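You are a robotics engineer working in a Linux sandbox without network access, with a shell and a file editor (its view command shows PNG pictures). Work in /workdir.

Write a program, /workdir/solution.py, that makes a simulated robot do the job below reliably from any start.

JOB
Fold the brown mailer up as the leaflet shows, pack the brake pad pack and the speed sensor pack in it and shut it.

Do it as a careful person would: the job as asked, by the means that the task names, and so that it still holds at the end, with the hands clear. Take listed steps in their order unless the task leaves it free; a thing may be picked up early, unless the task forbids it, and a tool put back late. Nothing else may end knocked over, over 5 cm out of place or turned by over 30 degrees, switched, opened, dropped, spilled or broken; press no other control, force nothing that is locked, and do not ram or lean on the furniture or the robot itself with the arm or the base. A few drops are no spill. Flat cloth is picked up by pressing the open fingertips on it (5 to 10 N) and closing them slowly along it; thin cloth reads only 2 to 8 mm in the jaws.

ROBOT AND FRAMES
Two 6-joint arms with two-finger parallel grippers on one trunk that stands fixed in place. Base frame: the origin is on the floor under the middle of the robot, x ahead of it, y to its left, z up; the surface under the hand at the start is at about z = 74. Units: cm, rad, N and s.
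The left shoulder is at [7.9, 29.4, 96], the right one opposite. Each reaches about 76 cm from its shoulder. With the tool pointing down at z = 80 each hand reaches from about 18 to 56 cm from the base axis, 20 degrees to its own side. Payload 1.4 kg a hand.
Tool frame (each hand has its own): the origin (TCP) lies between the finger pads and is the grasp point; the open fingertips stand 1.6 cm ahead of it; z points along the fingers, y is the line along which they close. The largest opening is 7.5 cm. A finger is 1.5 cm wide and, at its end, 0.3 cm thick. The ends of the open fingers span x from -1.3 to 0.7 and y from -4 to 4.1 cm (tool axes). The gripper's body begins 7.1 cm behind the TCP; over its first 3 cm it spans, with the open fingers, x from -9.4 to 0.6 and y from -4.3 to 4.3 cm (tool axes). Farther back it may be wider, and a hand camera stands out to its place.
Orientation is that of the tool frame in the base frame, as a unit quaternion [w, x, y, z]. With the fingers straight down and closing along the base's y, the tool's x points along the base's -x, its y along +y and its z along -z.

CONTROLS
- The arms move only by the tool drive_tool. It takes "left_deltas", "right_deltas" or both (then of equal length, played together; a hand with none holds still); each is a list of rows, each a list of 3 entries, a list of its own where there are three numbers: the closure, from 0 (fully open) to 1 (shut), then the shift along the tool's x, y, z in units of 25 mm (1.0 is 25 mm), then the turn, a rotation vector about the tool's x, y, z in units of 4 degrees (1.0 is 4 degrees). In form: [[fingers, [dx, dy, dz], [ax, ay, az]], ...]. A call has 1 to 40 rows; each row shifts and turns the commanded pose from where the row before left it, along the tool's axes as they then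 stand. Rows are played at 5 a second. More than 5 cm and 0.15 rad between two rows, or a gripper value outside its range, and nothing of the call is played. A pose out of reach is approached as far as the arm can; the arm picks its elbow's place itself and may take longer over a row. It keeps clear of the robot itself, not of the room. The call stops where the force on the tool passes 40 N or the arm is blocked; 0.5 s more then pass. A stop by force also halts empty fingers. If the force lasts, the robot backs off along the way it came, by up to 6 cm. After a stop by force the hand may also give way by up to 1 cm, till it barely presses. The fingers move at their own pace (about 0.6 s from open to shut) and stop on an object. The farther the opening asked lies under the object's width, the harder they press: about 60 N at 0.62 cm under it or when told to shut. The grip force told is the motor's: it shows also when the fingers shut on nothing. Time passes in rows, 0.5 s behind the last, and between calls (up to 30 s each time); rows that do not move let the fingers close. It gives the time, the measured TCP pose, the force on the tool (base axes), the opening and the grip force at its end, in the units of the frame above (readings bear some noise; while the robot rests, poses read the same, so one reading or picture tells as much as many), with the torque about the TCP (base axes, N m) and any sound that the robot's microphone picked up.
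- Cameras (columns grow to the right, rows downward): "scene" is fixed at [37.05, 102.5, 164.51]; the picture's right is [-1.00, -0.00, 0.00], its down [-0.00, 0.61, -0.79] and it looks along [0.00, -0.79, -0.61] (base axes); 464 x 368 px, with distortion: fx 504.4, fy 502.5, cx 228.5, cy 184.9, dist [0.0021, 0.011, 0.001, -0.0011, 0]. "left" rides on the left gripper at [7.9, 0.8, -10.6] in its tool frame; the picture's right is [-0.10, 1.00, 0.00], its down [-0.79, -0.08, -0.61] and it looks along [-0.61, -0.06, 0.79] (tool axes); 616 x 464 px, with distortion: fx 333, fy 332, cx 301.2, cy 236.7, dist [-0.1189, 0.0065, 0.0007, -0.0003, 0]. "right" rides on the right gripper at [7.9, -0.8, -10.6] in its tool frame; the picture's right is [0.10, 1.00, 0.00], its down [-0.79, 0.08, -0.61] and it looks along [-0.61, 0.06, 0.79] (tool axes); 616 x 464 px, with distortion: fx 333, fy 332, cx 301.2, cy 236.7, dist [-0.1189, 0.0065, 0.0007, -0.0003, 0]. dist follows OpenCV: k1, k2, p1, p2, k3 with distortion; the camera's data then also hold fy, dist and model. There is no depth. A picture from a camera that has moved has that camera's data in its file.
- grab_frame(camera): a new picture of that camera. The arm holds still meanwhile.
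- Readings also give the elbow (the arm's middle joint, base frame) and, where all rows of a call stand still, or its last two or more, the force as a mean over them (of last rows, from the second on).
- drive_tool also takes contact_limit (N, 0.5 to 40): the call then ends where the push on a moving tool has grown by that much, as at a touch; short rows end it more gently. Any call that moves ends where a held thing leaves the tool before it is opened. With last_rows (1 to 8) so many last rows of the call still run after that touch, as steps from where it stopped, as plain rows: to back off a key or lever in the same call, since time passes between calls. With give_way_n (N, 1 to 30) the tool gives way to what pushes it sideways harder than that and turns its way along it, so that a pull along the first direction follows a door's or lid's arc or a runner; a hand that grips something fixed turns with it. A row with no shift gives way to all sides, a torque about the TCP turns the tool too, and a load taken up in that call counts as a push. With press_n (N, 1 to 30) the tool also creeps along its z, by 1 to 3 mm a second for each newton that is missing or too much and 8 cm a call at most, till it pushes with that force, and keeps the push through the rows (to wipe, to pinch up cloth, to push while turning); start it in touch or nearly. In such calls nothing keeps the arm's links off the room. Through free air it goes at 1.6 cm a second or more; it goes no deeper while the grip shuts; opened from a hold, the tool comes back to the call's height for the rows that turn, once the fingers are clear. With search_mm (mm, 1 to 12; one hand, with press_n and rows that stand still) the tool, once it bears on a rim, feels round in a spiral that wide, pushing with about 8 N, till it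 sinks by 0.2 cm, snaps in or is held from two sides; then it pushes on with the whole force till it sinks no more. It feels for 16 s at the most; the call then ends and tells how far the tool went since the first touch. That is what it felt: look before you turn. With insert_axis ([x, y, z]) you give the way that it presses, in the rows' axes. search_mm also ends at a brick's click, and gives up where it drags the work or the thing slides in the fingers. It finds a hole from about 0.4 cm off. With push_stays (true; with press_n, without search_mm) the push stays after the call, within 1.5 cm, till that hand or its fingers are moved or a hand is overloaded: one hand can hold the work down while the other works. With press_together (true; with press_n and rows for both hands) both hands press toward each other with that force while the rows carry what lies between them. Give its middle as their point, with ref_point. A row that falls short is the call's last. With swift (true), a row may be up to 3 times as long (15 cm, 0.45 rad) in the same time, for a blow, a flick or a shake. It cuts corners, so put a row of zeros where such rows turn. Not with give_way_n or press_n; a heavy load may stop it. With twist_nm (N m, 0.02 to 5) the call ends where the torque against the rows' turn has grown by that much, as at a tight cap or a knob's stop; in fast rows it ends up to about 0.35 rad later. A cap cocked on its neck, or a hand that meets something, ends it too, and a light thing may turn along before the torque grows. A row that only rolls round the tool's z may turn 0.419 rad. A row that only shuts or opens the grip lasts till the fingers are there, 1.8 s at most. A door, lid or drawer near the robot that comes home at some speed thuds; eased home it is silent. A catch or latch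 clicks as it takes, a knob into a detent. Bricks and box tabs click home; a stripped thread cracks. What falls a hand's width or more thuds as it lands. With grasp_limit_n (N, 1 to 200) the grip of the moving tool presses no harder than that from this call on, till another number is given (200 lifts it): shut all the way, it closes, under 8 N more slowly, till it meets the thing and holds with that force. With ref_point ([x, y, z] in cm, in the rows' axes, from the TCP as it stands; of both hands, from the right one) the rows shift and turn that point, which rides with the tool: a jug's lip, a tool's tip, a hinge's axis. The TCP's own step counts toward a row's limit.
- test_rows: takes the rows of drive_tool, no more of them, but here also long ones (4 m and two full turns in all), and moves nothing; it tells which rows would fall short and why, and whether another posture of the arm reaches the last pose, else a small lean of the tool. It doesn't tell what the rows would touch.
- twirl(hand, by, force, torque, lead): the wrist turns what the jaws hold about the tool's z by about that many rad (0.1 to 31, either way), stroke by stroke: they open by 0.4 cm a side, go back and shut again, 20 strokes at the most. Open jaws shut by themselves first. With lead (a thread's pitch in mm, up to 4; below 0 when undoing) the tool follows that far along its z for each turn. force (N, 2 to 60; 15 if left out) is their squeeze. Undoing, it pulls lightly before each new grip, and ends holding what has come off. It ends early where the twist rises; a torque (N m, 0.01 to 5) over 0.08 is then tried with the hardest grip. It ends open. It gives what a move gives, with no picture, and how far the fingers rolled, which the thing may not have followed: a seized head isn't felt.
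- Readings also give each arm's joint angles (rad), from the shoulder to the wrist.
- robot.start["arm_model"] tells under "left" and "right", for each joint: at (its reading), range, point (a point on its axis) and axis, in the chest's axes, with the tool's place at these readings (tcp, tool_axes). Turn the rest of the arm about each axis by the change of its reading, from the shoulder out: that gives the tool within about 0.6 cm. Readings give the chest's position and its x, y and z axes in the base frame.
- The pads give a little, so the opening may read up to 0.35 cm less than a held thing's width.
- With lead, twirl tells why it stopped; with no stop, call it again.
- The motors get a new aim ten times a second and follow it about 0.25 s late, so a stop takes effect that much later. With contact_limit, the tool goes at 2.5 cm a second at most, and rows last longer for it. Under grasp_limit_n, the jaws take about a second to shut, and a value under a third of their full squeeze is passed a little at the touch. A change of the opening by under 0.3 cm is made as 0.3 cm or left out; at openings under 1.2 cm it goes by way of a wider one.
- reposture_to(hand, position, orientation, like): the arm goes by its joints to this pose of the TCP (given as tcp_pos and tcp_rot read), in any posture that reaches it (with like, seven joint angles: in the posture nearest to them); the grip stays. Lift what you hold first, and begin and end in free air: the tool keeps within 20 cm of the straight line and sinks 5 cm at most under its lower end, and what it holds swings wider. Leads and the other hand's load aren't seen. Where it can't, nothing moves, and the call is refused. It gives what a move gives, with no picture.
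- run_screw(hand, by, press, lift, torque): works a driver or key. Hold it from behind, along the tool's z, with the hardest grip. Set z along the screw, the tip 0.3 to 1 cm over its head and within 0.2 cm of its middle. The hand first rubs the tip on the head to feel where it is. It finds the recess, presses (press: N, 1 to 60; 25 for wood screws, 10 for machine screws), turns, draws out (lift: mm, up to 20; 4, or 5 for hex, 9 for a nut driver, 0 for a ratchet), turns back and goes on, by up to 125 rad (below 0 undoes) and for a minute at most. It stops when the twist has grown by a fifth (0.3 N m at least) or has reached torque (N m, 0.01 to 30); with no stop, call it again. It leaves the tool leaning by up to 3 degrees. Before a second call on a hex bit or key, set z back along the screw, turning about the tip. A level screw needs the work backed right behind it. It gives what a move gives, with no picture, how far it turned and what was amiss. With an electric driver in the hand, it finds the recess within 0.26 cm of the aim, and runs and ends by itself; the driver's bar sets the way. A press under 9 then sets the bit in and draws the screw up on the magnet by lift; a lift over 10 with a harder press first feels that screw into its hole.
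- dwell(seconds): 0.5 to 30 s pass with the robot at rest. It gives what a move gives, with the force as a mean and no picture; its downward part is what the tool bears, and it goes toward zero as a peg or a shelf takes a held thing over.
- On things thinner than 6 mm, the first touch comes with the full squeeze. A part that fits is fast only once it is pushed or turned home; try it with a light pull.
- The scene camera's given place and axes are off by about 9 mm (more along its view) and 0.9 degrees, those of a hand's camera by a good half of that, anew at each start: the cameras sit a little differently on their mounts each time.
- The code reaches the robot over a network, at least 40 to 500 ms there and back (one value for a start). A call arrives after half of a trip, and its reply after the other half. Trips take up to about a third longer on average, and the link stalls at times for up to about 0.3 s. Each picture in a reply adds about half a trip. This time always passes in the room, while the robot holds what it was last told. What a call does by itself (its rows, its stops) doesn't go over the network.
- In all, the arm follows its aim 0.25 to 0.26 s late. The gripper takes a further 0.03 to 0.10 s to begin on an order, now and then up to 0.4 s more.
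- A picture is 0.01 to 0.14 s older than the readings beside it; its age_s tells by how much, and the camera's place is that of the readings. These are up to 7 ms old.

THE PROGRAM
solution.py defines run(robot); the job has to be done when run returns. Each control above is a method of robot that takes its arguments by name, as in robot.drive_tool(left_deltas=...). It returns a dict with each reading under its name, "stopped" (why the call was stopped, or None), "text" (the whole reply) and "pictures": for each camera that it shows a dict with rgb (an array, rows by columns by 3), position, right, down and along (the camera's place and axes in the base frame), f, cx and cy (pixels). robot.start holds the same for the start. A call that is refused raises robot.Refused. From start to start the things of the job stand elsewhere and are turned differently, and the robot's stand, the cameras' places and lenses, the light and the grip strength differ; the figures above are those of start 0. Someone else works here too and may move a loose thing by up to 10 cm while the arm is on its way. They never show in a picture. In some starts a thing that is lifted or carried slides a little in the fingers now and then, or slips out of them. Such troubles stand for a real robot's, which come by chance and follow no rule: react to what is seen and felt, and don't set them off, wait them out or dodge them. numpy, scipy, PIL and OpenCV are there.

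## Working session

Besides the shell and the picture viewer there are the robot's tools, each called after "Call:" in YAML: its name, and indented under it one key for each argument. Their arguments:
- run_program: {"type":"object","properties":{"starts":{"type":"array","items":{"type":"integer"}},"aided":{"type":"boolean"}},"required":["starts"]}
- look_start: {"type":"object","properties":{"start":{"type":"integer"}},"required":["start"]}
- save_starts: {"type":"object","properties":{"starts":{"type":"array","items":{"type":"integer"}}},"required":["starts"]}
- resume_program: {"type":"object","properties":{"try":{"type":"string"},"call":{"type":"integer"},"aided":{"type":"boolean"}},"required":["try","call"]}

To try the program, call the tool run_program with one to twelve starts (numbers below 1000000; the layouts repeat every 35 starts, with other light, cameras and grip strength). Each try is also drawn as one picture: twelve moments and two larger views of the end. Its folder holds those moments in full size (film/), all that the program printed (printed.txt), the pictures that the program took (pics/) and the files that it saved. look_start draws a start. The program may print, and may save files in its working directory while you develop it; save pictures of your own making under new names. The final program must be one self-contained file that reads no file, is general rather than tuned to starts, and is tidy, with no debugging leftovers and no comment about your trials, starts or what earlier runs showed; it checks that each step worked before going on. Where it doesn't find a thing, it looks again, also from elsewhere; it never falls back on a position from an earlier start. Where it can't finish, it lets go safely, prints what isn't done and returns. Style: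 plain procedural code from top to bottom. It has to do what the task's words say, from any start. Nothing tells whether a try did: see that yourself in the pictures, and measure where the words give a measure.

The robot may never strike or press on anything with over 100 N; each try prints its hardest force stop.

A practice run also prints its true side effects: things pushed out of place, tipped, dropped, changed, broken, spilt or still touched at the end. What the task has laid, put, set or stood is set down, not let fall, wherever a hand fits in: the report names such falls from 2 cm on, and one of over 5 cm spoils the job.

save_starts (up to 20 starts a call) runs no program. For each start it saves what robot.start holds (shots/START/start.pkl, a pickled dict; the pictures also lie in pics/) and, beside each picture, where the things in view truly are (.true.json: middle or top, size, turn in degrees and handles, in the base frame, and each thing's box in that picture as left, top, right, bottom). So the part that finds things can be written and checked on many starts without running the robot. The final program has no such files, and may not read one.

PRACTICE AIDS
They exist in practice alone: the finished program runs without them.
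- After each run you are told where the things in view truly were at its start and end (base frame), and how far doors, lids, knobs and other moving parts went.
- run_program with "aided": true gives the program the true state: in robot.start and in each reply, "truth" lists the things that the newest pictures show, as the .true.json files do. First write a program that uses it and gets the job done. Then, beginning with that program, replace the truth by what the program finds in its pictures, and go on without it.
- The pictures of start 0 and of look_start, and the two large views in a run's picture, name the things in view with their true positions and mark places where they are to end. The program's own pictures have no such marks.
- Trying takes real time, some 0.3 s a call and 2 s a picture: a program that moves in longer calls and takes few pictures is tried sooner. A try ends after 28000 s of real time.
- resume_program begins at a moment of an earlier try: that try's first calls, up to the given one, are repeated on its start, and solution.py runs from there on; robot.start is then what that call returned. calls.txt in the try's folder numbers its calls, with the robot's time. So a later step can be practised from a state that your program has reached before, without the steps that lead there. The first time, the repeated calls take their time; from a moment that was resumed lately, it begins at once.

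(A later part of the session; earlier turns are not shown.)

View /workdir/v/chk.png

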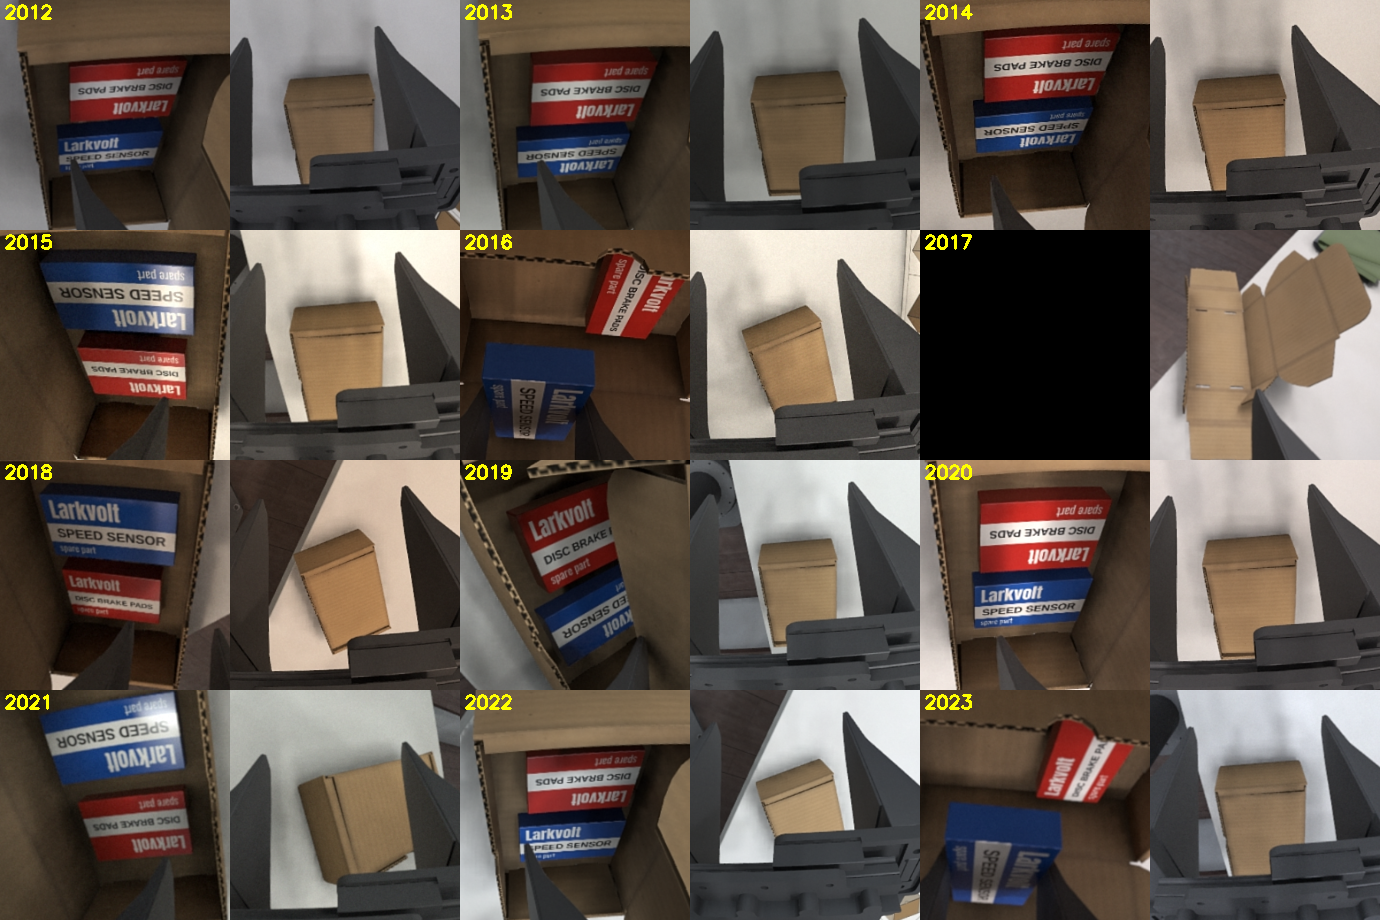

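```bash
cd /workdir && cat chk.py && cat src/m_job.py
```

```text
import sys,glob,cv2,numpy as np
rows=[]
for d in sorted(glob.glob('/workdir/runs/%s_*'%sys.argv[1])):
    fs=sorted([f for f in glob.glob(d+'/pics/*.png') if 'scene' not in f],key=lambda f:int(f.split('/')[-1].split('_')[0]))
    best=None
    for f in fs[len(fs)*2//3:]:
        im=cv2.imread(f); L=np.log(cv2.GaussianBlur(im.astype('f4'),(0,0),1)+8); y=L[...,1]-L[...,0]; r=L[...,2]-L[...,1]
        R=(r-y>.33)&(L.mean(2)>3.3); B=(y<-.25)&(r<-.1)
        if R.sum()>150 and B.sum()>150:
            a,b=np.argwhere(R).mean(0),np.argwhere(B).mean(0)
            if np.linalg.norm(a-b)<110 and (best is None or min(R.sum(),B.sum())>best[0]): best=(min(R.sum(),B.sum()),im,(a+b)/2)
    def crop(im,c,h=130):
        y,x=int(np.clip(c[0],h,im.shape[0]-h)),int(np.clip(c[1],h,im.shape[1]-h)); return cv2.resize(im[y-h:y+h,x-h:x+h],(230,230))
    A=crop(*best[1:]) if best else np.zeros((230,230,3),'u1')
    im=cv2.imread(fs[-1]); L=np.log(im.astype('f4')+8); C=(L[...,1]-L[...,0]>.25)&(L[...,2]-L[...,1]>0.05)
    E=crop(im,np.median(np.argwhere(C),0),150)
    t=np.hstack([A,E]); cv2.putText(t,d.split('start')[1],(4,18),0,.6,(0,255,255),2); rows.append(t)
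while len(rows)%3: rows.append(0*rows[0])
cv2.imwrite('/workdir/v/chk.png',np.vstack([np.hstack(rows[i:i+3]) for i in range(0,len(rows),3)]))


# ---------------------------------------------------------------- the job

def fold(name):
    return S["folds"][name]


def bring_home(slack):
    slack = 1.0 if S.pop("cramped", False) else slack
    achieve("bring the box home", lambda: near_to(S["home"], slack), lambda: carry_box(S["home"]), tries=6)


def bend(what, name, least, step, most=130, ease=0):
    """Works on one crease until it rests at some least angle, which is eased with each attempt."""
    def from_home():
        if S["attempt"]:
            bring_home(1.0)
        step()

    achieve(what, lambda: fold(name) >= least - ease * S["attempt"], from_home, {name: range(0, most + 1, 5)}, tries=5)


def lay_out():
    survey()
    choose_places()
    dev_note("places", S["first"], S["home"])
    withdraw()
    for name in PACKS:
        achieve("set the %s aside" % name, lambda: name in S["packs"] and not in_the_way(S["packs"][name]["at"]), lambda: park(name))
    achieve("turn the blank", lambda: near_to(S["first"], 4) and room_for_walls(S["box"]) > 0.4, lambda: drag_blank(S["first"]), tries=10)
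    track(views_round(5))


def fold_front_and_back():
    shapes = [(share * angle, angle) for share in (0, 1) for angle in range(0, 96, 5)]
    achieve("raise the front and back walls", lambda: min(fold("front"), fold("back")) - fold("base") > 40, raise_walls,
            {("base", "back"): shapes, "back": (), "front": range(0, 96, 5)}, tries=6)
    bring_home(2.5)
    bend("stand the front wall up", "front", 86, lambda: overbend_front(1), ease=2)


def fold_ears():
    bring_home(3.5)
    for name in ("back ear+", "front ear+", "back ear-", "front ear-"):
        bend("fold the " + name[:-1], name, 78, lambda: fold_ear(name))


def lift_flap(side, least):
    bend("raise a side wall", "outer" + MARK[side], least, lambda: raise_side(side), 90)


def lock_side(side):
    def step():
        bring_home(5.0 if rolled(side) else 2.5)
        lift_flap(side, 30)
        roll_side(side)

    flap = tuple(name + MARK[side] for name in ("outer", "top", "inner"))
    shapes = [(90, 82, 98), (90, 70, 108)] + [(a, b, c) for a in (40, 55, 70, 85) for b in (5, 25, 45, 65) for c in (5, 25, 45, 65)]
    S["clicks"] = 0
    achieve("lock a side wall", lambda: S["clicks"] and rolled(side), step,
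            {flap: shapes, **{name: () for name in flap}, "back": range(50, 95, 5), "wing" + MARK[side]: range(0, 80, 8)}, tries=6)
    fix({**dict(zip(flap, shapes[0])), "front ear" + MARK[side]: 90, "back ear" + MARK[side]: 90, "front": 89, "back": 90, "base": 0})


def fold_sides():
    for side in (-1, 1):
        lift_flap(side, 33)
    for side in (1, -1):
        lock_side(side)


def pack_both():
    for name, side in ((BRAKE, -1), (SENSOR, 1)):
        achieve("pack the " + name, lambda: stowed(name), lambda: put_in(name, side), tries=6)
        S["packs"].pop(name)


def fold_lid():
    bend("crease the tuck", "tuck", 25, crease_tuck)
    bend("fold the tuck", "tuck", 50, palm_tuck)
    for side in (-1, 1):
        bend("fold a wing", "wing" + MARK[side], 84, lambda: fold_wing(side))


def shut_lid():
    def step():
        if fold("lid") > 72:
            return press_lid()
        if fold("lid") < 25:
            bring_home(2.0)
        swing_lid()

    shapes = [(lid, tuck) for lid in range(0, 66, 8) for tuck in (65, 80)] + [(lid, 178 - lid) for lid in range(70, 92, 3)]
    achieve("shut the lid", lid_is_shut, step, {("lid", "tuck"): shapes, "lid": (), "tuck": ()}, tries=6)


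STAGES = (lay_out, fold_front_and_back, fold_ears, fold_sides, pack_both, fold_lid, shut_lid)


def run(robot):
    set_up(robot)
    left = list(STAGES)
    try:
        while left:
            left[0]()
            left.pop(0)
    except (Hitch, ValueError, robot.Refused) as hitch:
        print("Stopped: %s. Not done: %s." % (hitch, ", ".join(stage.__name__.replace("_", " ") for stage in left)))
    for ending in (hands_off, withdraw) if left else (withdraw,):
        try:
            ending()
        except (Hitch, robot.Refused) as hitch:
            print("While taking the hands away: %s." % hitch)
```

Call:
run_program:
  starts: [2024,2025,2026,2027,2028,2029,2030,2031,2032,2033,2034]

```text
start 2024: the program ran to its end; ended at 1311 s after 682 calls; force stops 0; side effects: none; picture: runs/175_start2024/film.png
truly, at the start (base frame, cm): brown mailer middle [39.9, 13.7, 74.1], turned -169.0 degrees; brake pad pack middle [44.4, 36.4, 74.8], turned -109.0 degrees; brown mailer inside top [40.0, 13.3, 74.3], turned -169.0 degrees; speed sensor pack middle [37.7, -23.9, 74.8], turned 37.0 degrees; brown mailer right lid wing middle [32.9, -4.9, 74.1], turned to 0.0 degrees (shut 90.0, open 0.0); brown mailer right back ear middle [30.2, 3.3, 74.1], turned to 0.0 degrees (shut 90.0, open 0.0); brown mailer right wall top middle [24.7, 10.9, 74.1], turned to -0.0 degrees (shut 90.0, open 0.0); brown mailer right inner wall middle [21.5, 10.3, 74.1], turned to -0.0 degrees (shut 90.0, open 0.0); brown mailer right outer wall middle [27.8, 11.5, 74.1], turned to -0.0 degrees (shut 90.0, open 0.0); brown mailer right front ear middle [27.0, 19.9, 74.1], turned to -0.0 degrees (shut 90.0, open 0.0); brown mailer lid middle [43.0, -2.9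, 74.1], turned to -0.0 degrees (shut 90.0, open 0.0); brown mailer back wall middle [41.5, 5.3, 74.1], turned to -0.0 degrees (shut 90.0, open 0.0); brown mailer front wall middle [38.3, 22.1, 74.1], turned to 0.0 degrees (shut 90.0, open 0.0); brown mailer tuck flap middle [44.5, -10.8, 74.1], turned to -0.0 degrees (shut 90.0, open 0.0); brown mailer left front ear middle [49.6, 24.1, 74.1], turned to -0.0 degrees (shut 90.0, open 0.0); brown mailer left lid wing middle [53.2, -1.1, 74.1], turned to 0.0 degrees (shut 90.0, open 0.0)
truly, at the end (base frame, cm): brown mailer right wall top middle [38.7, -9.2, 80.0], turned to 88.2 degrees (shut 90.0, open 0.0); brown mailer right outer wall middle [38.7, -9.5, 77.1], turned to 89.5 degrees (shut 90.0, open 0.0); brown mailer right lid wing middle [38.7, -8.3, 77.7], turned to 91.4 degrees (shut 90.0, open 0.0); brown mailer right inner wall middle [38.7, -8.8, 77.1], turned to 91.1 degrees (shut 90.0, open 0.0); brown mailer left wall top middle [38.6, 8.9, 80.0], turned to 86.0 degrees (shut 90.0, open 0.0); brown mailer left outer wall middle [38.6, 9.2, 77.1], turned to 89.5 degrees (shut 90.0, open 0.0); brown mailer left lid wing middle [38.6, 8.0, 77.7], turned to 91.9 degrees (shut 90.0, open 0.0); brown mailer left inner wall middle [38.6, 8.5, 77.1], turned to 93.3 degrees (shut 90.0, open 0.0); brown mailer lid middle [38.7, -0.1, 79.9], turned to 89.9 degrees (shut 90.0, open 0.0); brown mailer tuck flap middle [33.3, -0.1, 77.2], turned to 89.7 degrees (shut 90.0, open 0.0); brown mailer back wall middle [44.3, -0.1, 77.1], turned to 91.0 degrees (shut 90.0, open 0.0); brown mailer front wall middle [33.0, -0.2, 77.0], turned to 89.4 degrees (shut 90.0, open 0.0)
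truly, parts that move: brown mailer right lid wing turns from 90 (shut) to 0 (open) degrees: 0 at the start, 0 to 162 on the way, 91.4 at the end; brown mailer right back ear turns from 90 (shut) to 0 (open) degrees: 0 at the start, 0 to 153.7 on the way, 89.5 at the end; brown mailer right wall top turns from 90 (shut) to 0 (open) degrees: -0 at the start, -1.5 to 99.1 on the way, 88.2 at the end; brown mailer right inner wall turns from 90 (shut) to 0 (open) degrees: -0 at the start, -0.6 to 101.5 on the way, 91.1 at the end; brown mailer right outer wall turns from 90 (shut) to 0 (open) degrees: -0 at the start, -4.3 to 90.5 on the way, 89.5 at the end; brown mailer right front ear turns from 90 (shut) to 0 (open) degrees: -0 at the start, -15.3 to 166.2 on the way, 89.5 at the end; brown mailer lid turns from 90 (shut) to 0 (open) degrees: -0 at the start, -3.2 to 91.5 on the way, 89.9 at the end; brown mailer back wall turns from 90 (shut) to 0 (open) degrees: -0 at the start, -0.1 to 137 on the way, 91 at the end

start 2025: the program ran to its end; ended at 1312 s after 725 calls; force stops 0; side effects: none; picture: runs/175_start2025/film.png
truly, at the start (base frame, cm): brown mailer middle [31.7, -5.4, 74.1], turned -83.0 degrees; brake pad pack middle [38.2, 33.4, 74.8], turned 130.0 degrees; brown mailer inside top [32.1, -5.3, 74.3], turned -83.0 degrees; speed sensor pack middle [56.5, -26.1, 74.8], turned 179.0 degrees; brown mailer left inner wall middle [29.6, 13.2, 74.1], turned to 0.0 degrees (shut 90.0, open 0.0); brown mailer left wall top middle [29.9, 10.0, 74.1], turned to 0.0 degrees (shut 90.0, open 0.0); brown mailer left back ear middle [38.8, 7.0, 74.1], turned to 0.0 degrees (shut 90.0, open 0.0); brown mailer left outer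 wall middle [30.3, 6.8, 74.1], turned to -0.0 degrees (shut 90.0, open 0.0); brown mailer left lid wing middle [47.5, 6.9, 74.1], turned to 0.0 degrees (shut 90.0, open 0.0); brown mailer left front ear middle [22.0, 5.1, 74.1], turned to -0.0 degrees (shut 90.0, open 0.0); brown mailer back wall middle [40.2, -4.4, 74.1], turned to -0.0 degrees (shut 90.0, open 0.0); brown mailer lid middle [48.6, -3.4, 74.1], turned to -0.0 degrees (shut 90.0, open 0.0); brown mailer front wall middle [23.3, -6.3, 74.1], turned to 0.0 degrees (shut 90.0, open 0.0); brown mailer tuck flap middle [56.5, -2.5, 74.1], turned to -0.0 degrees (shut 90.0, open 0.0); brown mailer right inner wall middle [33.9, -23.9, 74.1], turned to 0.0 degrees (shut 90.0, open 0.0); brown mailer right wall top middle [33.5, -20.7, 74.1], turned to 0.0 degrees (shut 90.0, open 0.0)
truly, at the end (base frame, cm): brown mailer right wall top middle [38.6, -8.8, 80.0], turned to 82.7 degrees (shut 90.0, open 0.0); brown mailer left wall top middle [38.6, 9.2, 80.0], turned to 81.3 degrees (shut 90.0, open 0.0); brown mailer right outer wall middle [38.6, -9.1, 77.1], turned to 89.6 degrees (shut 90.0, open 0.0); brown mailer right inner wall middle [38.6, -8.4, 77.2], turned to 96.5 degrees (shut 90.0, open 0.0); brown mailer right lid wing middle [38.6, -7.9, 77.6], turned to 93.1 degrees (shut 90.0, open 0.0); brown mailer left outer wall middle [38.6, 9.6, 77.1], turned to 89.6 degrees (shut 90.0, open 0.0); brown mailer left lid wing middle [38.7, 8.4, 77.6], turned to 90.2 degrees (shut 90.0, open 0.0); brown mailer left inner wall middle [38.6, 8.8, 77.2], turned to 97.9 degrees (shut 90.0, open 0.0); brown mailer lid middle [38.7, 0.2, 79.7], turned to 91.1 degrees (shut 90.0, open 0.0); brown mailer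 back wall middle [44.2, 0.2, 77.1], turned to 91.0 degrees (shut 90.0, open 0.0); brown mailer front wall middle [32.9, 0.2, 77.0], turned to 89.4 degrees (shut 90.0, open 0.0); leaflet middle [74.5, -4.8, 87.3], turned -93.0 degrees
truly, parts that move: brown mailer left inner wall turns from 90 (shut) to 0 (open) degrees: 0 at the start, 0 to 98.5 on the way, 97.9 at the end; brown mailer left wall top turns from 90 (shut) to 0 (open) degrees: 0 at the start, 0 to 99.5 on the way, 81.3 at the end; brown mailer left back ear turns from 90 (shut) to 0 (open) degrees: 0 at the start, -0.3 to 158 on the way, 89.5 at the end; brown mailer left outer wall turns from 90 (shut) to 0 (open) degrees: -0 at the start, -0.7 to 90.5 on the way, 89.6 at the end; brown mailer left lid wing turns from 90 (shut) to 0 (open) degrees: 0 at the start, 0 to 161 on the way, 90.2 at the end; brown mailer left front ear turns from 90 (shut) to 0 (open) degrees: -0 at the start, -23.2 to 168.5 on the way, 89.5 at the end; brown mailer back wall turns from 90 (shut) to 0 (open) degrees: -0 at the start, -0 to 134.6 on the way, 91 at the end; brown mailer lid turns from 90 (shut) to 0 (open) degrees: -0 at the start, -3.3 to 91.5 on the way, 91.1 at the end

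start 2026: the program ran to its end; ended at 1462 s after 778 calls; force stops 0; side effects: none; picture: runs/175_start2026/film.png
truly, at the start (base frame, cm): brown mailer middle [47.5, 3.9, 74.1], turned -138.0 degrees; brake pad pack middle [37.1, 24.5, 74.8], turned 94.0 degrees; brown mailer inside top [47.8, 3.6, 74.3], turned -138.0 degrees; speed sensor pack middle [46.4, -30.8, 74.8], turned -178.0 degrees; brown mailer right inner wall middle [33.6, -8.6, 74.1], turned to 0.0 degrees (shut 90.0, open 0.0); brown mailer right lid wing middle [51.2, -15.7, 74.1], turned to 0.0 degrees (shut 90.0, open 0.0); brown mailer left front ear middle [50.4, 17.8, 74.1], turned to -0.0 degrees (shut 90.0, open 0.0); folded riding shorts middle [43.8, 79.0, 76.4], turned -89.0 degrees; brown mailer right back ear middle [44.6, -10.0, 74.1], turned to 0.0 degrees (shut 90.0, open 0.0)
truly, at the end (base frame, cm): brown mailer left wall top middle [42.5, 8.6, 80.0], turned to 81.1 degrees (shut 90.0, open 0.0); brown mailer right wall top middle [42.0, -9.4, 80.0], turned to 81.4 degrees (shut 90.0, open 0.0); brown mailer left outer wall middle [42.5, 8.9, 77.1], turned to 89.6 degrees (shut 90.0, open 0.0); brown mailer left lid wing middle [42.5, 7.7, 77.7], turned to 92.0 degrees (shut 90.0, open 0.0); brown mailer left inner wall middle [42.5, 8.2, 77.2], turned to 98.1 degrees (shut 90.0, open 0.0); brown mailer right outer wall middle [42.0, -9.8, 77.1], turned to 89.6 degrees (shut 90.0, open 0.0); brown mailer right lid wing middle [42.1, -8.6, 77.7], turned to 90.4 degrees (shut 90.0, open 0.0); brown mailer right inner wall middle [42.0, -9.1, 77.2], turned to 97.8 degrees (shut 90.0, open 0.0); brown mailer lid middle [42.3, -0.4, 79.9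], turned to 89.9 degrees (shut 90.0, open 0.0); brown mailer tuck flap middle [36.9, -0.3, 77.2], turned to 89.7 degrees (shut 90.0, open 0.0); brown mailer front wall middle [36.6, -0.3, 77.0], turned to 89.4 degrees (shut 90.0, open 0.0); brown mailer back wall middle [47.9, -0.6, 77.1], turned to 91.0 degrees (shut 90.0, open 0.0)
truly, parts that move: brown mailer right inner wall turns from 90 (shut) to 0 (open) degrees: 0 at the start, 0 to 108.5 on the way, 97.8 at the end; brown mailer right lid wing turns from 90 (shut) to 0 (open) degrees: 0 at the start, 0 to 160.7 on the way, 90.4 at the end; brown mailer left front ear turns from 90 (shut) to 0 (open) degrees: -0 at the start, -27.8 to 169.7 on the way, 89.5 at the end; brown mailer right back ear turns from 90 (shut) to 0 (open) degrees: 0 at the start, -0.2 to 150.9 on the way, 89.5 at the end; brown mailer front wall turns from 90 (shut) to 0 (open) degrees: 0 at the start, -7.9 to 148.4 on the way, 89.4 at the end; brown mailer right front ear turns from 90 (shut) to 0 (open) degrees: -0 at the start, -27.8 to 172 on the way, 89.5 at the end; brown mailer left outer wall turns from 90 (shut) to 0 (open) degrees: -0 at the start, -1.5 to 90.5 on the way, 89.6 at the end; brown mailer left wall top turns from 90 (shut) to 0 (open) degrees: 0 at the start, 0 to 99.5 on the way, 81.1 at the end

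start 2027: the program ran to its end; ended at 1480 s after 759 calls; force stops 0; side effects: none; picture: runs/175_start2027/film.png
truly, at the start (base frame, cm): brown mailer middle [48.6, -1.2, 74.1], turned 154.0 degrees; brake pad pack middle [52.9, 29.2, 74.8], turned -109.0 degrees; brown mailer inside top [48.4, -1.6, 74.3], turned 154.0 degrees; speed sensor pack middle [37.3, -35.3, 74.8], turned 125.0 degrees; brown mailer right inner wall middle [31.8, 6.9, 74.1], turned to 0.0 degrees (shut 90.0, open 0.0); brown mailer right wall top middle [34.6, 5.5, 74.1], turned to 0.0 degrees (shut 90.0, open 0.0); brown mailer right outer wall middle [37.6, 4.1, 74.1], turned to -0.0 degrees (shut 90.0, open 0.0); brown mailer right front ear middle [41.9, 11.3, 74.1], turned to -0.0 degrees (shut 90.0, open 0.0); brown mailer right back ear middle [34.6, -3.8, 74.1], turned to 0.0 degrees (shut 90.0, open 0.0); brown mailer front wall middle [52.3, 6.5, 74.1], turned to 0.0 degrees (shut 90.0, open 0.0); brown mailer right lid wing middle [31.9, -12.1, 74.1], turned to 0.0 degrees (shut 90.0, open 0.0); brown mailer back wall middle [44.9, -8.9, 74.1], turned to -0.0 degrees (shut 90.0, open 0.0); brown mailer lid middle [41.3, -16.5, 74.1], turned to -0.0 degrees (shut 90.0, open 0.0); brown mailer tuck flap middle [37.8, -23.7, 74.1], turned to -0.0 degrees (shut 90.0, open 0.0); brown mailer left front ear middle [62.6, 1.4, 74.1], turned to -0.0 degrees (shut 90.0, open 0.0); brown mailer left outer wall middle [59.6, -6.5, 74.1], turned to -0.0 degrees (shut 90.0, open 0.0)
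truly, at the end (base frame, cm): brown mailer middle [40.8, 1.4, 74.1], turned -84.0 degrees; brake pad pack middle [38.6, 42.0, 74.8], turned -160.0 degrees; brown mailer inside top [41.2, 1.5, 74.3], turned -84.0 degrees; speed sensor pack middle [37.3, -35.3, 74.8], turned 125.0 degrees; brown mailer left inner wall middle [39.2, 18.0, 80.0], turned to 0.6 degrees (shut 90.0, open 0.0); brown mailer left lid wing middle [45.8, 12.3, 85.5], turned to 0.2 degrees (shut 90.0, open 0.0); brown mailer left wall top middle [39.4, 15.6, 77.9], turned to 2.2 degrees (shut 90.0, open 0.0); brown mailer right lid wing middle [47.8, -8.2, 85.5], turned to 0.6 degrees (shut 90.0, open 0.0); brown mailer left outer wall middle [39.7, 13.0, 75.9], turned to 37.8 degrees (shut 90.0, open 0.0); brown mailer right wall top middle [41.7, -7.5, 80.0], turned to 89.2 degrees (shut 90.0, open 0.0); brown mailer left front ear middle [36.7, 10.2, 77.0], turned to 87.6 degrees (shut 90.0, open 0.0); brown mailer tuck flap middle [47.0, 2.1, 93.5], turned to 0.0 degrees (shut 90.0, open 0.0); brown mailer left back ear middle [43.2, 10.7, 77.0], turned to 89.3 degrees (shut 90.0, open 0.0); brown mailer right front ear middle [38.5, -7.8, 77.0], turned to 89.5 degrees (shut 90.0, open 0.0); brown mailer right outer wall middle [41.8, -7.9, 77.1], turned to 89.5 degrees (shut 90.0, open 0.0); brown mailer right inner wall middle [41.7, -7.2, 77.1], turned to 90.1 degrees (shut 90.0, open 0.0)
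truly, parts that move: brown mailer right inner wall turns from 90 (shut) to 0 (open) degrees: 0 at the start, 0 to 104.1 on the way, 90.1 at the end; brown mailer right wall top turns from 90 (shut) to 0 (open) degrees: 0 at the start, -1.2 to 99.2 on the way, 89.2 at the end; brown mailer right outer wall turns from 90 (shut) to 0 (open) degrees: -0 at the start, -1.4 to 90.5 on the way, 89.5 at the end; brown mailer right front ear turns from 90 (shut) to 0 (open) degrees: -0 at the start, -14.1 to 168.2 on the way, 89.5 at the end; brown mailer right back ear turns from 90 (shut) to 0 (open) degrees: 0 at the start, -0.2 to 158.5 on the way, 89.5 at the end; brown mailer front wall turns from 90 (shut) to 0 (open) degrees: 0 at the start, -12.3 to 143.1 on the way, 88.7 at the end; brown mailer right lid wing turns from 90 (shut) to 0 (open) degrees: 0 at the start, 0 to 1.4 on the way, 0.6 at the end; brown mailer back wall turns from 90 (shut) to 0 (open) degrees: -0 at the start, -0 to 136.4 on the way, 88 at the end
lock a side wall: the right hand was held up
Stopped: could not lock a side wall. Not done: fold sides, pack both, fold lid, shut lid.

start 2028: the program ran to its end; ended at 1690 s after 884 calls; force stops 0; side effects: none; picture: runs/175_start2028/film.png
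truly, at the start (base frame, cm): brown mailer middle [26.2, 26.5, 74.1], turned -27.0 degrees; brake pad pack middle [23.5, 59.7, 74.8], turned 145.0 degrees; brown mailer inside top [26.4, 26.9, 74.3], turned -27.0 degrees; speed sensor pack middle [51.4, 31.2, 74.8], turned 0.0 degrees; brown mailer right front ear middle [32.6, 13.8, 74.1], turned to -0.0 degrees (shut 90.0, open 0.0); brown mailer front wall middle [22.3, 18.9, 74.1], turned to 0.0 degrees (shut 90.0, open 0.0); brown mailer left lid wing middle [24.7, 46.4, 74.1], turned to 0.0 degrees (shut 90.0, open 0.0); brown mailer lid middle [33.8, 41.7, 74.1], turned to -0.0 degrees (shut 90.0, open 0.0); brown mailer left back ear middle [19.7, 39.2, 74.1], turned to 0.0 degrees (shut 90.0, open 0.0); brown mailer right outer wall middle [37.1, 21.0, 74.1], turned to -0.0 degrees (shut 90.0, open 0.0); brown mailer back wall middle [30.1, 34.2, 74.1], turned to -0.0 degrees (shut 90.0, open 0.0); brown mailer right wall top middle [40.0, 19.5, 74.1], turned to 0.0 degrees (shut 90.0, open 0.0); brown mailer tuck flap middle [37.5, 48.8, 74.1], turned to -0.0 degrees (shut 90.0, open 0.0); brown mailer right inner wall middle [42.8, 18.1, 74.1], turned to 0.0 degrees (shut 90.0, open 0.0); brown mailer right lid wing middle [43.1, 37.1, 74.1], turned to 0.0 degrees (shut 90.0, open 0.0); brown mailer left outer wall middle [15.2, 32.1, 74.1], turned to -0.0 degrees (shut 90.0, open 0.0)
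truly, at the end (base frame, cm): brown mailer left wall top middle [38.3, 37.0, 80.0], turned to 81.1 degrees (shut 90.0, open 0.0); brown mailer left lid wing middle [37.9, 36.1, 77.7], turned to 92.4 degrees (shut 90.0, open 0.0); brown mailer left inner wall middle [38.2, 36.6, 77.2], turned to 98.1 degrees (shut 90.0, open 0.0); brown mailer left outer wall middle [38.4, 37.3, 77.1], turned to 89.6 degrees (shut 90.0, open 0.0); brown mailer lid middle [34.8, 28.6, 79.9], turned to 89.8 degrees (shut 90.0, open 0.0); brown mailer front wall middle [29.6, 30.9, 77.0], turned to 89.4 degrees (shut 90.0, open 0.0); brown mailer back wall middle [40.0, 26.5, 77.1], turned to 90.9 degrees (shut 90.0, open 0.0); brown mailer right wall top middle [31.3, 20.4, 80.0], turned to 80.9 degrees (shut 90.0, open 0.0); leaflet middle [51.6, 61.9, 87.3], turned -52.0 degrees; brown mailer right inner wall middle [31.4, 20.7, 77.2], turned to 98.3 degrees (shut 90.0, open 0.0); brown mailer right outer wall middle [31.1, 20.1, 77.1], turned to 89.6 degrees (shut 90.0, open 0.0)
truly, parts that move: brown mailer right front ear turns from 90 (shut) to 0 (open) degrees: -0 at the start, -26.7 to 171.1 on the way, 89.5 at the end; brown mailer front wall turns from 90 (shut) to 0 (open) degrees: 0 at the start, -10.4 to 147.7 on the way, 89.4 at the end; brown mailer left lid wing turns from 90 (shut) to 0 (open) degrees: 0 at the start, 0 to 161.9 on the way, 92.4 at the end; brown mailer lid turns from 90 (shut) to 0 (open) degrees: -0 at the start, -3.3 to 91.5 on the way, 89.8 at the end; brown mailer left back ear turns from 90 (shut) to 0 (open) degrees: 0 at the start, -0.1 to 156.7 on the way, 89.5 at the end; brown mailer right outer wall turns from 90 (shut) to 0 (open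) degrees: -0 at the start, -1.4 to 91.1 on the way, 89.6 at the end; brown mailer back wall turns from 90 (shut) to 0 (open) degrees: -0 at the start, -0 to 135.4 on the way, 90.9 at the end; brown mailer right wall top turns from 90 (shut) to 0 (open) degrees: 0 at the start, -0.8 to 99 on the way, 80.9 at the end
fold the back ear: the hands need more room for this
fold the front ear: the hands need more room for this
fold the back ear: the hands need more room for this
raise a side wall: the hands need more room for this
lock a side wall: the hands need more room for this
crease the tuck: the hands need more room for this
fold a wing: the hands need more room for this

start 2029: the program ran to its end; ended at 1324 s after 691 calls; force stops 0; side effects: none; picture: runs/175_start2029/film.png
truly, at the start (base frame, cm): brown mailer middle [35.6, -10.0, 74.1], turned 26.0 degrees; brake pad pack middle [34.4, 21.7, 74.8], turned 163.0 degrees; brown mailer inside top [35.4, -9.6, 74.3], turned 26.0 degrees; speed sensor pack middle [41.0, -28.7, 74.8], turned 71.0 degrees; brown mailer left front ear middle [28.9, -22.6, 74.1], turned to -0.0 degrees (shut 90.0, open 0.0); brown mailer front wall middle [39.3, -17.7, 74.1], turned to 0.0 degrees (shut 90.0, open 0.0); brown mailer lid middle [28.2, 5.3, 74.1], turned to -0.0 degrees (shut 90.0, open 0.0); brown mailer tuck flap middle [24.8, 12.5, 74.1], turned to -0.0 degrees (shut 90.0, open 0.0); brown mailer left outer wall middle [24.6, -15.3, 74.1], turned to -0.0 degrees (shut 90.0, open 0.0); brown mailer left lid wing middle [18.9, 0.8, 74.1], turned to 0.0 degrees (shut 90.0, open 0.0); brown mailer left wall top middle [21.7, -16.7, 74.1], turned to -0.0 degrees (shut 90.0, open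 0.0); brown mailer back wall middle [31.9, -2.3, 74.1], turned to -0.0 degrees (shut 90.0, open 0.0); brown mailer right lid wing middle [37.5, 9.8, 74.1], turned to 0.0 degrees (shut 90.0, open 0.0); brown mailer left inner wall middle [18.8, -18.1, 74.1], turned to -0.0 degrees (shut 90.0, open 0.0); brown mailer left back ear middle [21.6, -7.4, 74.1], turned to 0.0 degrees (shut 90.0, open 0.0); brown mailer right front ear middle [49.6, -12.6, 74.1], turned to -0.0 degrees (shut 90.0, open 0.0)
truly, at the end (base frame, cm): brown mailer left wall top middle [38.9, 8.6, 80.0], turned to 81.4 degrees (shut 90.0, open 0.0); brown mailer right wall top middle [38.6, -9.4, 80.0], turned to 82.0 degrees (shut 90.0, open 0.0); brown mailer left outer wall middle [38.9, 9.0, 77.1], turned to 89.6 degrees (shut 90.0, open 0.0); brown mailer right outer wall middle [38.6, -9.7, 77.1], turned to 89.6 degrees (shut 90.0, open 0.0); brown mailer left inner wall middle [38.9, 8.3, 77.2], turned to 97.8 degrees (shut 90.0, open 0.0); brown mailer left lid wing middle [38.9, 7.7, 77.6], turned to 92.4 degrees (shut 90.0, open 0.0); brown mailer right inner wall middle [38.6, -9.0, 77.2], turned to 97.2 degrees (shut 90.0, open 0.0); brown mailer right lid wing middle [38.7, -8.5, 77.6], turned to 92.2 degrees (shut 90.0, open 0.0); brown mailer lid middle [38.8, -0.4, 79.7], turned to 91.2 degrees (shut 90.0, open 0.0); brown mailer front wall middle [33.1, -0.3, 77.0], turned to 89.4 degrees (shut 90.0, open 0.0); brown mailer back wall middle [44.3, -0.5, 77.1], turned to 91.0 degrees (shut 90.0, open 0.0)
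truly, parts that move: brown mailer left front ear turns from 90 (shut) to 0 (open) degrees: -0 at the start, -24.1 to 167.3 on the way, 89.5 at the end; brown mailer front wall turns from 90 (shut) to 0 (open) degrees: 0 at the start, -9 to 146.8 on the way, 89.4 at the end; brown mailer lid turns from 90 (shut) to 0 (open) degrees: -0 at the start, -3.5 to 91.5 on the way, 91.2 at the end; brown mailer tuck flap turns from 90 (shut) to 0 (open) degrees: -0 at the start, -1.1 to 145.9 on the way, 88.5 at the end; brown mailer left outer wall turns from 90 (shut) to 0 (open) degrees: -0 at the start, -1.6 to 90.5 on the way, 89.6 at the end; brown mailer left lid wing turns from 90 (shut) to 0 (open) degrees: 0 at the start, 0 to 162.7 on the way, 92.4 at the end; brown mailer left wall top turns from 90 (shut) to 0 (open) degrees: -0 at the start, -0 to 99.5 on the way, 81.4 at the end; brown mailer back wall turns from 90 (shut) to 0 (open) degrees: -0 at the start, -0 to 135.8 on the way, 91 at the end

start 2030: the program ran to its end; ended at 1424 s after 733 calls; force stops 0; side effects: none; picture: runs/175_start2030/film.png
truly, at the start (base frame, cm): brown mailer middle [40.3, 8.5, 74.1], turned 168.0 degrees; brake pad pack middle [36.1, 30.3, 74.8], turned 172.0 degrees; brown mailer inside top [40.3, 8.1, 74.3], turned 168.0 degrees; speed sensor pack middle [41.0, -34.0, 74.8], turned -33.0 degrees; brown mailer right front ear middle [30.8, 19.0, 74.1], turned to -0.0 degrees (shut 90.0, open 0.0); brown mailer front wall middle [42.1, 16.8, 74.1], turned to 0.0 degrees (shut 90.0, open 0.0); brown mailer right outer wall middle [28.3, 10.9, 74.1], turned to -0.0 degrees (shut 90.0, open 0.0); brown mailer right wall top middle [25.2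, 11.6, 74.1], turned to -0.0 degrees (shut 90.0, open 0.0); brown mailer right inner wall middle [22.1, 12.2, 74.1], turned to 0.0 degrees (shut 90.0, open 0.0); brown mailer right back ear middle [27.4, 2.5, 74.1], turned to 0.0 degrees (shut 90.0, open 0.0); brown mailer left front ear middle [53.3, 14.4, 74.1], turned to -0.0 degrees (shut 90.0, open 0.0); brown mailer back wall middle [38.6, 0.1, 74.1], turned to -0.0 degrees (shut 90.0, open 0.0); brown mailer left outer wall middle [52.3, 6.0, 74.1], turned to -0.0 degrees (shut 90.0, open 0.0); brown mailer left wall top middle [55.5, 5.3, 74.1], turned to 0.0 degrees (shut 90.0, open 0.0); brown mailer left back ear middle [49.9, -2.1, 74.1], turned to 0.0 degrees (shut 90.0, open 0.0); brown mailer right lid wing middle [26.8, -6.1, 74.1], turned to 0.0 degrees (shut 90.0, open 0.0)
truly, at the end (base frame, cm): brown mailer right wall top middle [38.6, -8.4, 80.0], turned to 80.7 degrees (shut 90.0, open 0.0); brown mailer left wall top middle [38.6, 9.6, 80.0], turned to 81.9 degrees (shut 90.0, open 0.0); brown mailer right outer wall middle [38.6, -8.8, 77.1], turned to 89.6 degrees (shut 90.0, open 0.0); brown mailer left outer wall middle [38.6, 9.9, 77.1], turned to 89.6 degrees (shut 90.0, open 0.0); brown mailer right inner wall middle [38.6, -8.1, 77.2], turned to 98.5 degrees (shut 90.0, open 0.0); brown mailer right lid wing middle [38.6, -7.5, 77.6], turned to 92.3 degrees (shut 90.0, open 0.0); brown mailer left inner wall middle [38.6, 9.2, 77.2], turned to 97.4 degrees (shut 90.0, open 0.0); brown mailer left lid wing middle [38.7, 8.7, 77.6], turned to 92.3 degrees (shut 90.0, open 0.0); brown mailer lid middle [38.7, 0.6, 79.7], turned to 91.3 degrees (shut 90.0, open 0.0); brown mailer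 front wall middle [32.9, 0.6, 77.0], turned to 89.5 degrees (shut 90.0, open 0.0); brown mailer tuck flap middle [33.2, 0.6, 77.0], turned to 88.2 degrees (shut 90.0, open 0.0); brown mailer back wall middle [44.2, 0.6, 77.1], turned to 91.0 degrees (shut 90.0, open 0.0); leaflet middle [74.3, -3.5, 87.3], turned -105.0 degrees
truly, parts that move: brown mailer right front ear turns from 90 (shut) to 0 (open) degrees: -0 at the start, -21 to 170.5 on the way, 89.5 at the end; brown mailer front wall turns from 90 (shut) to 0 (open) degrees: 0 at the start, -8.7 to 145.9 on the way, 89.5 at the end; brown mailer right outer wall turns from 90 (shut) to 0 (open) degrees: -0 at the start, -1.7 to 90.5 on the way, 89.6 at the end; brown mailer right wall top turns from 90 (shut) to 0 (open) degrees: -0 at the start, -0 to 99.4 on the way, 80.7 at the end; brown mailer right inner wall turns from 90 (shut) to 0 (open) degrees: 0 at the start, 0 to 110.5 on the way, 98.5 at the end; brown mailer right back ear turns from 90 (shut) to 0 (open) degrees: 0 at the start, -0.1 to 154.5 on the way, 89.5 at the end; brown mailer left front ear turns from 90 (shut) to 0 (open) degrees: -0 at the start, -21 to 167.8 on the way, 89.5 at the end; brown mailer back wall turns from 90 (shut) to 0 (open) degrees: -0 at the start, -0 to 135.2 on the way, 91 at the end

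start 2031: the program ran to its end; ended at 1522 s after 829 calls; force stops 0; side effects: none; picture: runs/175_start2031/film.png
truly, at the start (base frame, cm): brown mailer middle [49.9, -9.5, 74.1], turned -114.0 degrees; brake pad pack middle [40.8, 19.3, 74.8], turned -9.0 degrees; brown mailer inside top [50.2, -9.7, 74.3], turned -114.0 degrees; speed sensor pack middle [54.4, -38.2, 74.8], turned 180.0 degrees; brown mailer right front ear middle [37.5, -16.5, 74.1], turned to -0.0 degrees (shut 90.0, open 0.0); brown mailer right wall top middle [43.5, -23.6, 74.1], turned to 0.0 degrees (shut 90.0, open 0.0); brown mailer right inner wall middle [42.2, -26.5, 74.1], turned to 0.0 degrees (shut 90.0, open 0.0); brown mailer right outer wall middle [44.8, -20.7, 74.1], turned to -0.0 degrees (shut 90.0, open 0.0); brown mailer front wall middle [42.1, -6.0, 74.1], turned to 0.0 degrees (shut 90.0, open 0.0); brown mailer right back ear middle [52.8, -23.4, 74.1], turned to 0.0 degrees (shut 90.0, open 0.0); brown mailer left front ear middle [46.9, 4.4, 74.1], turned to -0.0 degrees (shut 90.0, open 0.0); brown mailer back wall middle [57.7, -13.0, 74.1], turned to -0.0 degrees (shut 90.0, open 0.0); brown mailer right lid wing middle [61.2, -25.9, 74.1], turned to 0.0 degrees (shut 90.0, open 0.0); brown mailer left outer wall middle [54.9, 1.7, 74.1], turned to -0.0 degrees (shut 90.0, open 0.0); brown mailer left wall top middle [56.2, 4.6, 74.1], turned to 0.0 degrees (shut 90.0, open 0.0); brown mailer left inner wall middle [57.5, 7.5, 74.1], turned to 0.0 degrees (shut 90.0, open 0.0)
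truly, at the end (base frame, cm): brown mailer left wall top middle [40.3, 9.6, 80.0], turned to 81.0 degrees (shut 90.0, open 0.0); brown mailer right wall top middle [40.5, -8.4, 80.0], turned to 82.4 degrees (shut 90.0, open 0.0); brown mailer left outer wall middle [40.2, 9.9, 77.1], turned to 89.6 degrees (shut 90.0, open 0.0); brown mailer left lid wing middle [40.3, 8.7, 77.7], turned to 91.4 degrees (shut 90.0, open 0.0); brown mailer left inner wall middle [40.3, 9.2, 77.2], turned to 98.2 degrees (shut 90.0, open 0.0); brown mailer right outer wall middle [40.6, -8.8, 77.1], turned to 89.6 degrees (shut 90.0, open 0.0); brown mailer right lid wing middle [40.5, -7.6, 77.7], turned to 89.6 degrees (shut 90.0, open 0.0); brown mailer lid middle [40.5, 0.6, 79.8], turned to 90.4 degrees (shut 90.0, open 0.0); brown mailer tuck flap middle [35.0, 0.5, 77.1], turned to 89.2 degrees (shut 90.0, open 0.0); brown mailer front wall middle [34.7, 0.5, 77.0], turned to 89.4 degrees (shut 90.0, open 0.0); brown mailer back wall middle [46.0, 0.7, 77.1], turned to 91.0 degrees (shut 90.0, open 0.0)
truly, parts that move: brown mailer right front ear turns from 90 (shut) to 0 (open) degrees: -0 at the start, -15.7 to 172 on the way, 89.5 at the end; brown mailer right wall top turns from 90 (shut) to 0 (open) degrees: 0 at the start, -1.2 to 99 on the way, 82.4 at the end; brown mailer right inner wall turns from 90 (shut) to 0 (open) degrees: 0 at the start, 0 to 110.7 on the way, 96.8 at the end; brown mailer right outer wall turns from 90 (shut) to 0 (open) degrees: -0 at the start, -1.3 to 90.5 on the way, 89.6 at the end; brown mailer front wall turns from 90 (shut) to 0 (open) degrees: 0 at the start, -9.8 to 143.7 on the way, 89.4 at the end; brown mailer right back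 ear turns from 90 (shut) to 0 (open) degrees: 0 at the start, -0.2 to 149.5 on the way, 89.5 at the end; brown mailer left front ear turns from 90 (shut) to 0 (open) degrees: -0 at the start, -15.7 to 166.8 on the way, 89.5 at the end; brown mailer back wall turns from 90 (shut) to 0 (open) degrees: -0 at the start, -0 to 135.9 on the way, 91 at the end
lock a side wall: the right hand was held up

start 2032: the program ran to its end; ended at 1554 s after 698 calls; force stops 1, the hardest at 40 N; side effects: none; picture: runs/175_start2032/film.png
truly, at the start (base frame, cm): brown mailer middle [52.5, -7.0, 74.1], turned 73.0 degrees; brake pad pack middle [43.0, 28.3, 74.8], turned -77.0 degrees; brown mailer inside top [52.1, -6.9, 74.3], turned 73.0 degrees; speed sensor pack middle [32.5, -28.8, 74.8], turned -44.0 degrees; brown mailer left back ear middle [41.0, -15.5, 74.1], turned to 0.0 degrees (shut 90.0, open 0.0); brown mailer left lid wing middle [33.1, -11.8, 74.1], turned to 0.0 degrees (shut 90.0, open 0.0); brown mailer left inner wall middle [46.9, -24.8, 74.1], turned to 0.0 degrees (shut 90.0, open 0.0); brown mailer right lid wing middle [39.3, 7.9, 74.1], turned to 0.0 degrees (shut 90.0, open 0.0); brown mailer left wall top middle [47.8, -21.8, 74.1], turned to 0.0 degrees (shut 90.0, open 0.0); brown mailer tuck flap middle [28.6, 0.4, 74.1], turned to -0.0 degrees (shut 90.0, open 0.0); brown mailer left outer wall middle [48.8, -18.7, 74.1], turned to -0.0 degrees (shut 90.0, open 0.0); brown mailer lid middle [36.3, -2.0, 74.1], turned to -0.0 degrees (shut 90.0, open 0.0); brown mailer right back ear middle [47.9, 6.4, 74.1], turned to 0.0 degrees (shut 90.0, open 0.0); brown mailer back wall middle [44.3, -4.5, 74.1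], turned to -0.0 degrees (shut 90.0, open 0.0); brown mailer left front ear middle [57.1, -20.5, 74.1], turned to -0.0 degrees (shut 90.0, open 0.0); brown mailer right outer wall middle [56.1, 4.7, 74.1], turned to -0.0 degrees (shut 90.0, open 0.0)
truly, at the end (base frame, cm): brown mailer right wall top middle [39.6, -8.8, 80.0], turned to 81.4 degrees (shut 90.0, open 0.0); brown mailer left wall top middle [40.0, 9.3, 80.0], turned to 81.2 degrees (shut 90.0, open 0.0); brown mailer right outer wall middle [39.6, -9.1, 77.1], turned to 89.6 degrees (shut 90.0, open 0.0); brown mailer right inner wall middle [39.6, -8.4, 77.2], turned to 97.8 degrees (shut 90.0, open 0.0); brown mailer right lid wing middle [39.7, -7.9, 77.6], turned to 91.9 degrees (shut 90.0, open 0.0); brown mailer left outer wall middle [40.0, 9.6, 77.1], turned to 89.6 degrees (shut 90.0, open 0.0); brown mailer left inner wall middle [40.0, 8.9, 77.2], turned to 98.0 degrees (shut 90.0, open 0.0); brown mailer left lid wing middle [40.0, 8.4, 77.6], turned to 90.7 degrees (shut 90.0, open 0.0); brown mailer lid middle [39.9, 0.2, 79.7], turned to 91.4 degrees (shut 90.0, open 0.0); brown mailer back wall middle [45.4, 0.1, 77.1], turned to 91.0 degrees (shut 90.0, open 0.0); brown mailer front wall middle [34.1, 0.4, 77.0], turned to 89.5 degrees (shut 90.0, open 0.0); brown mailer tuck flap middle [34.4, 0.4, 76.9], turned to 88.1 degrees (shut 90.0, open 0.0); leaflet middle [80.5, -9.4, 87.3], turned -82.0 degrees
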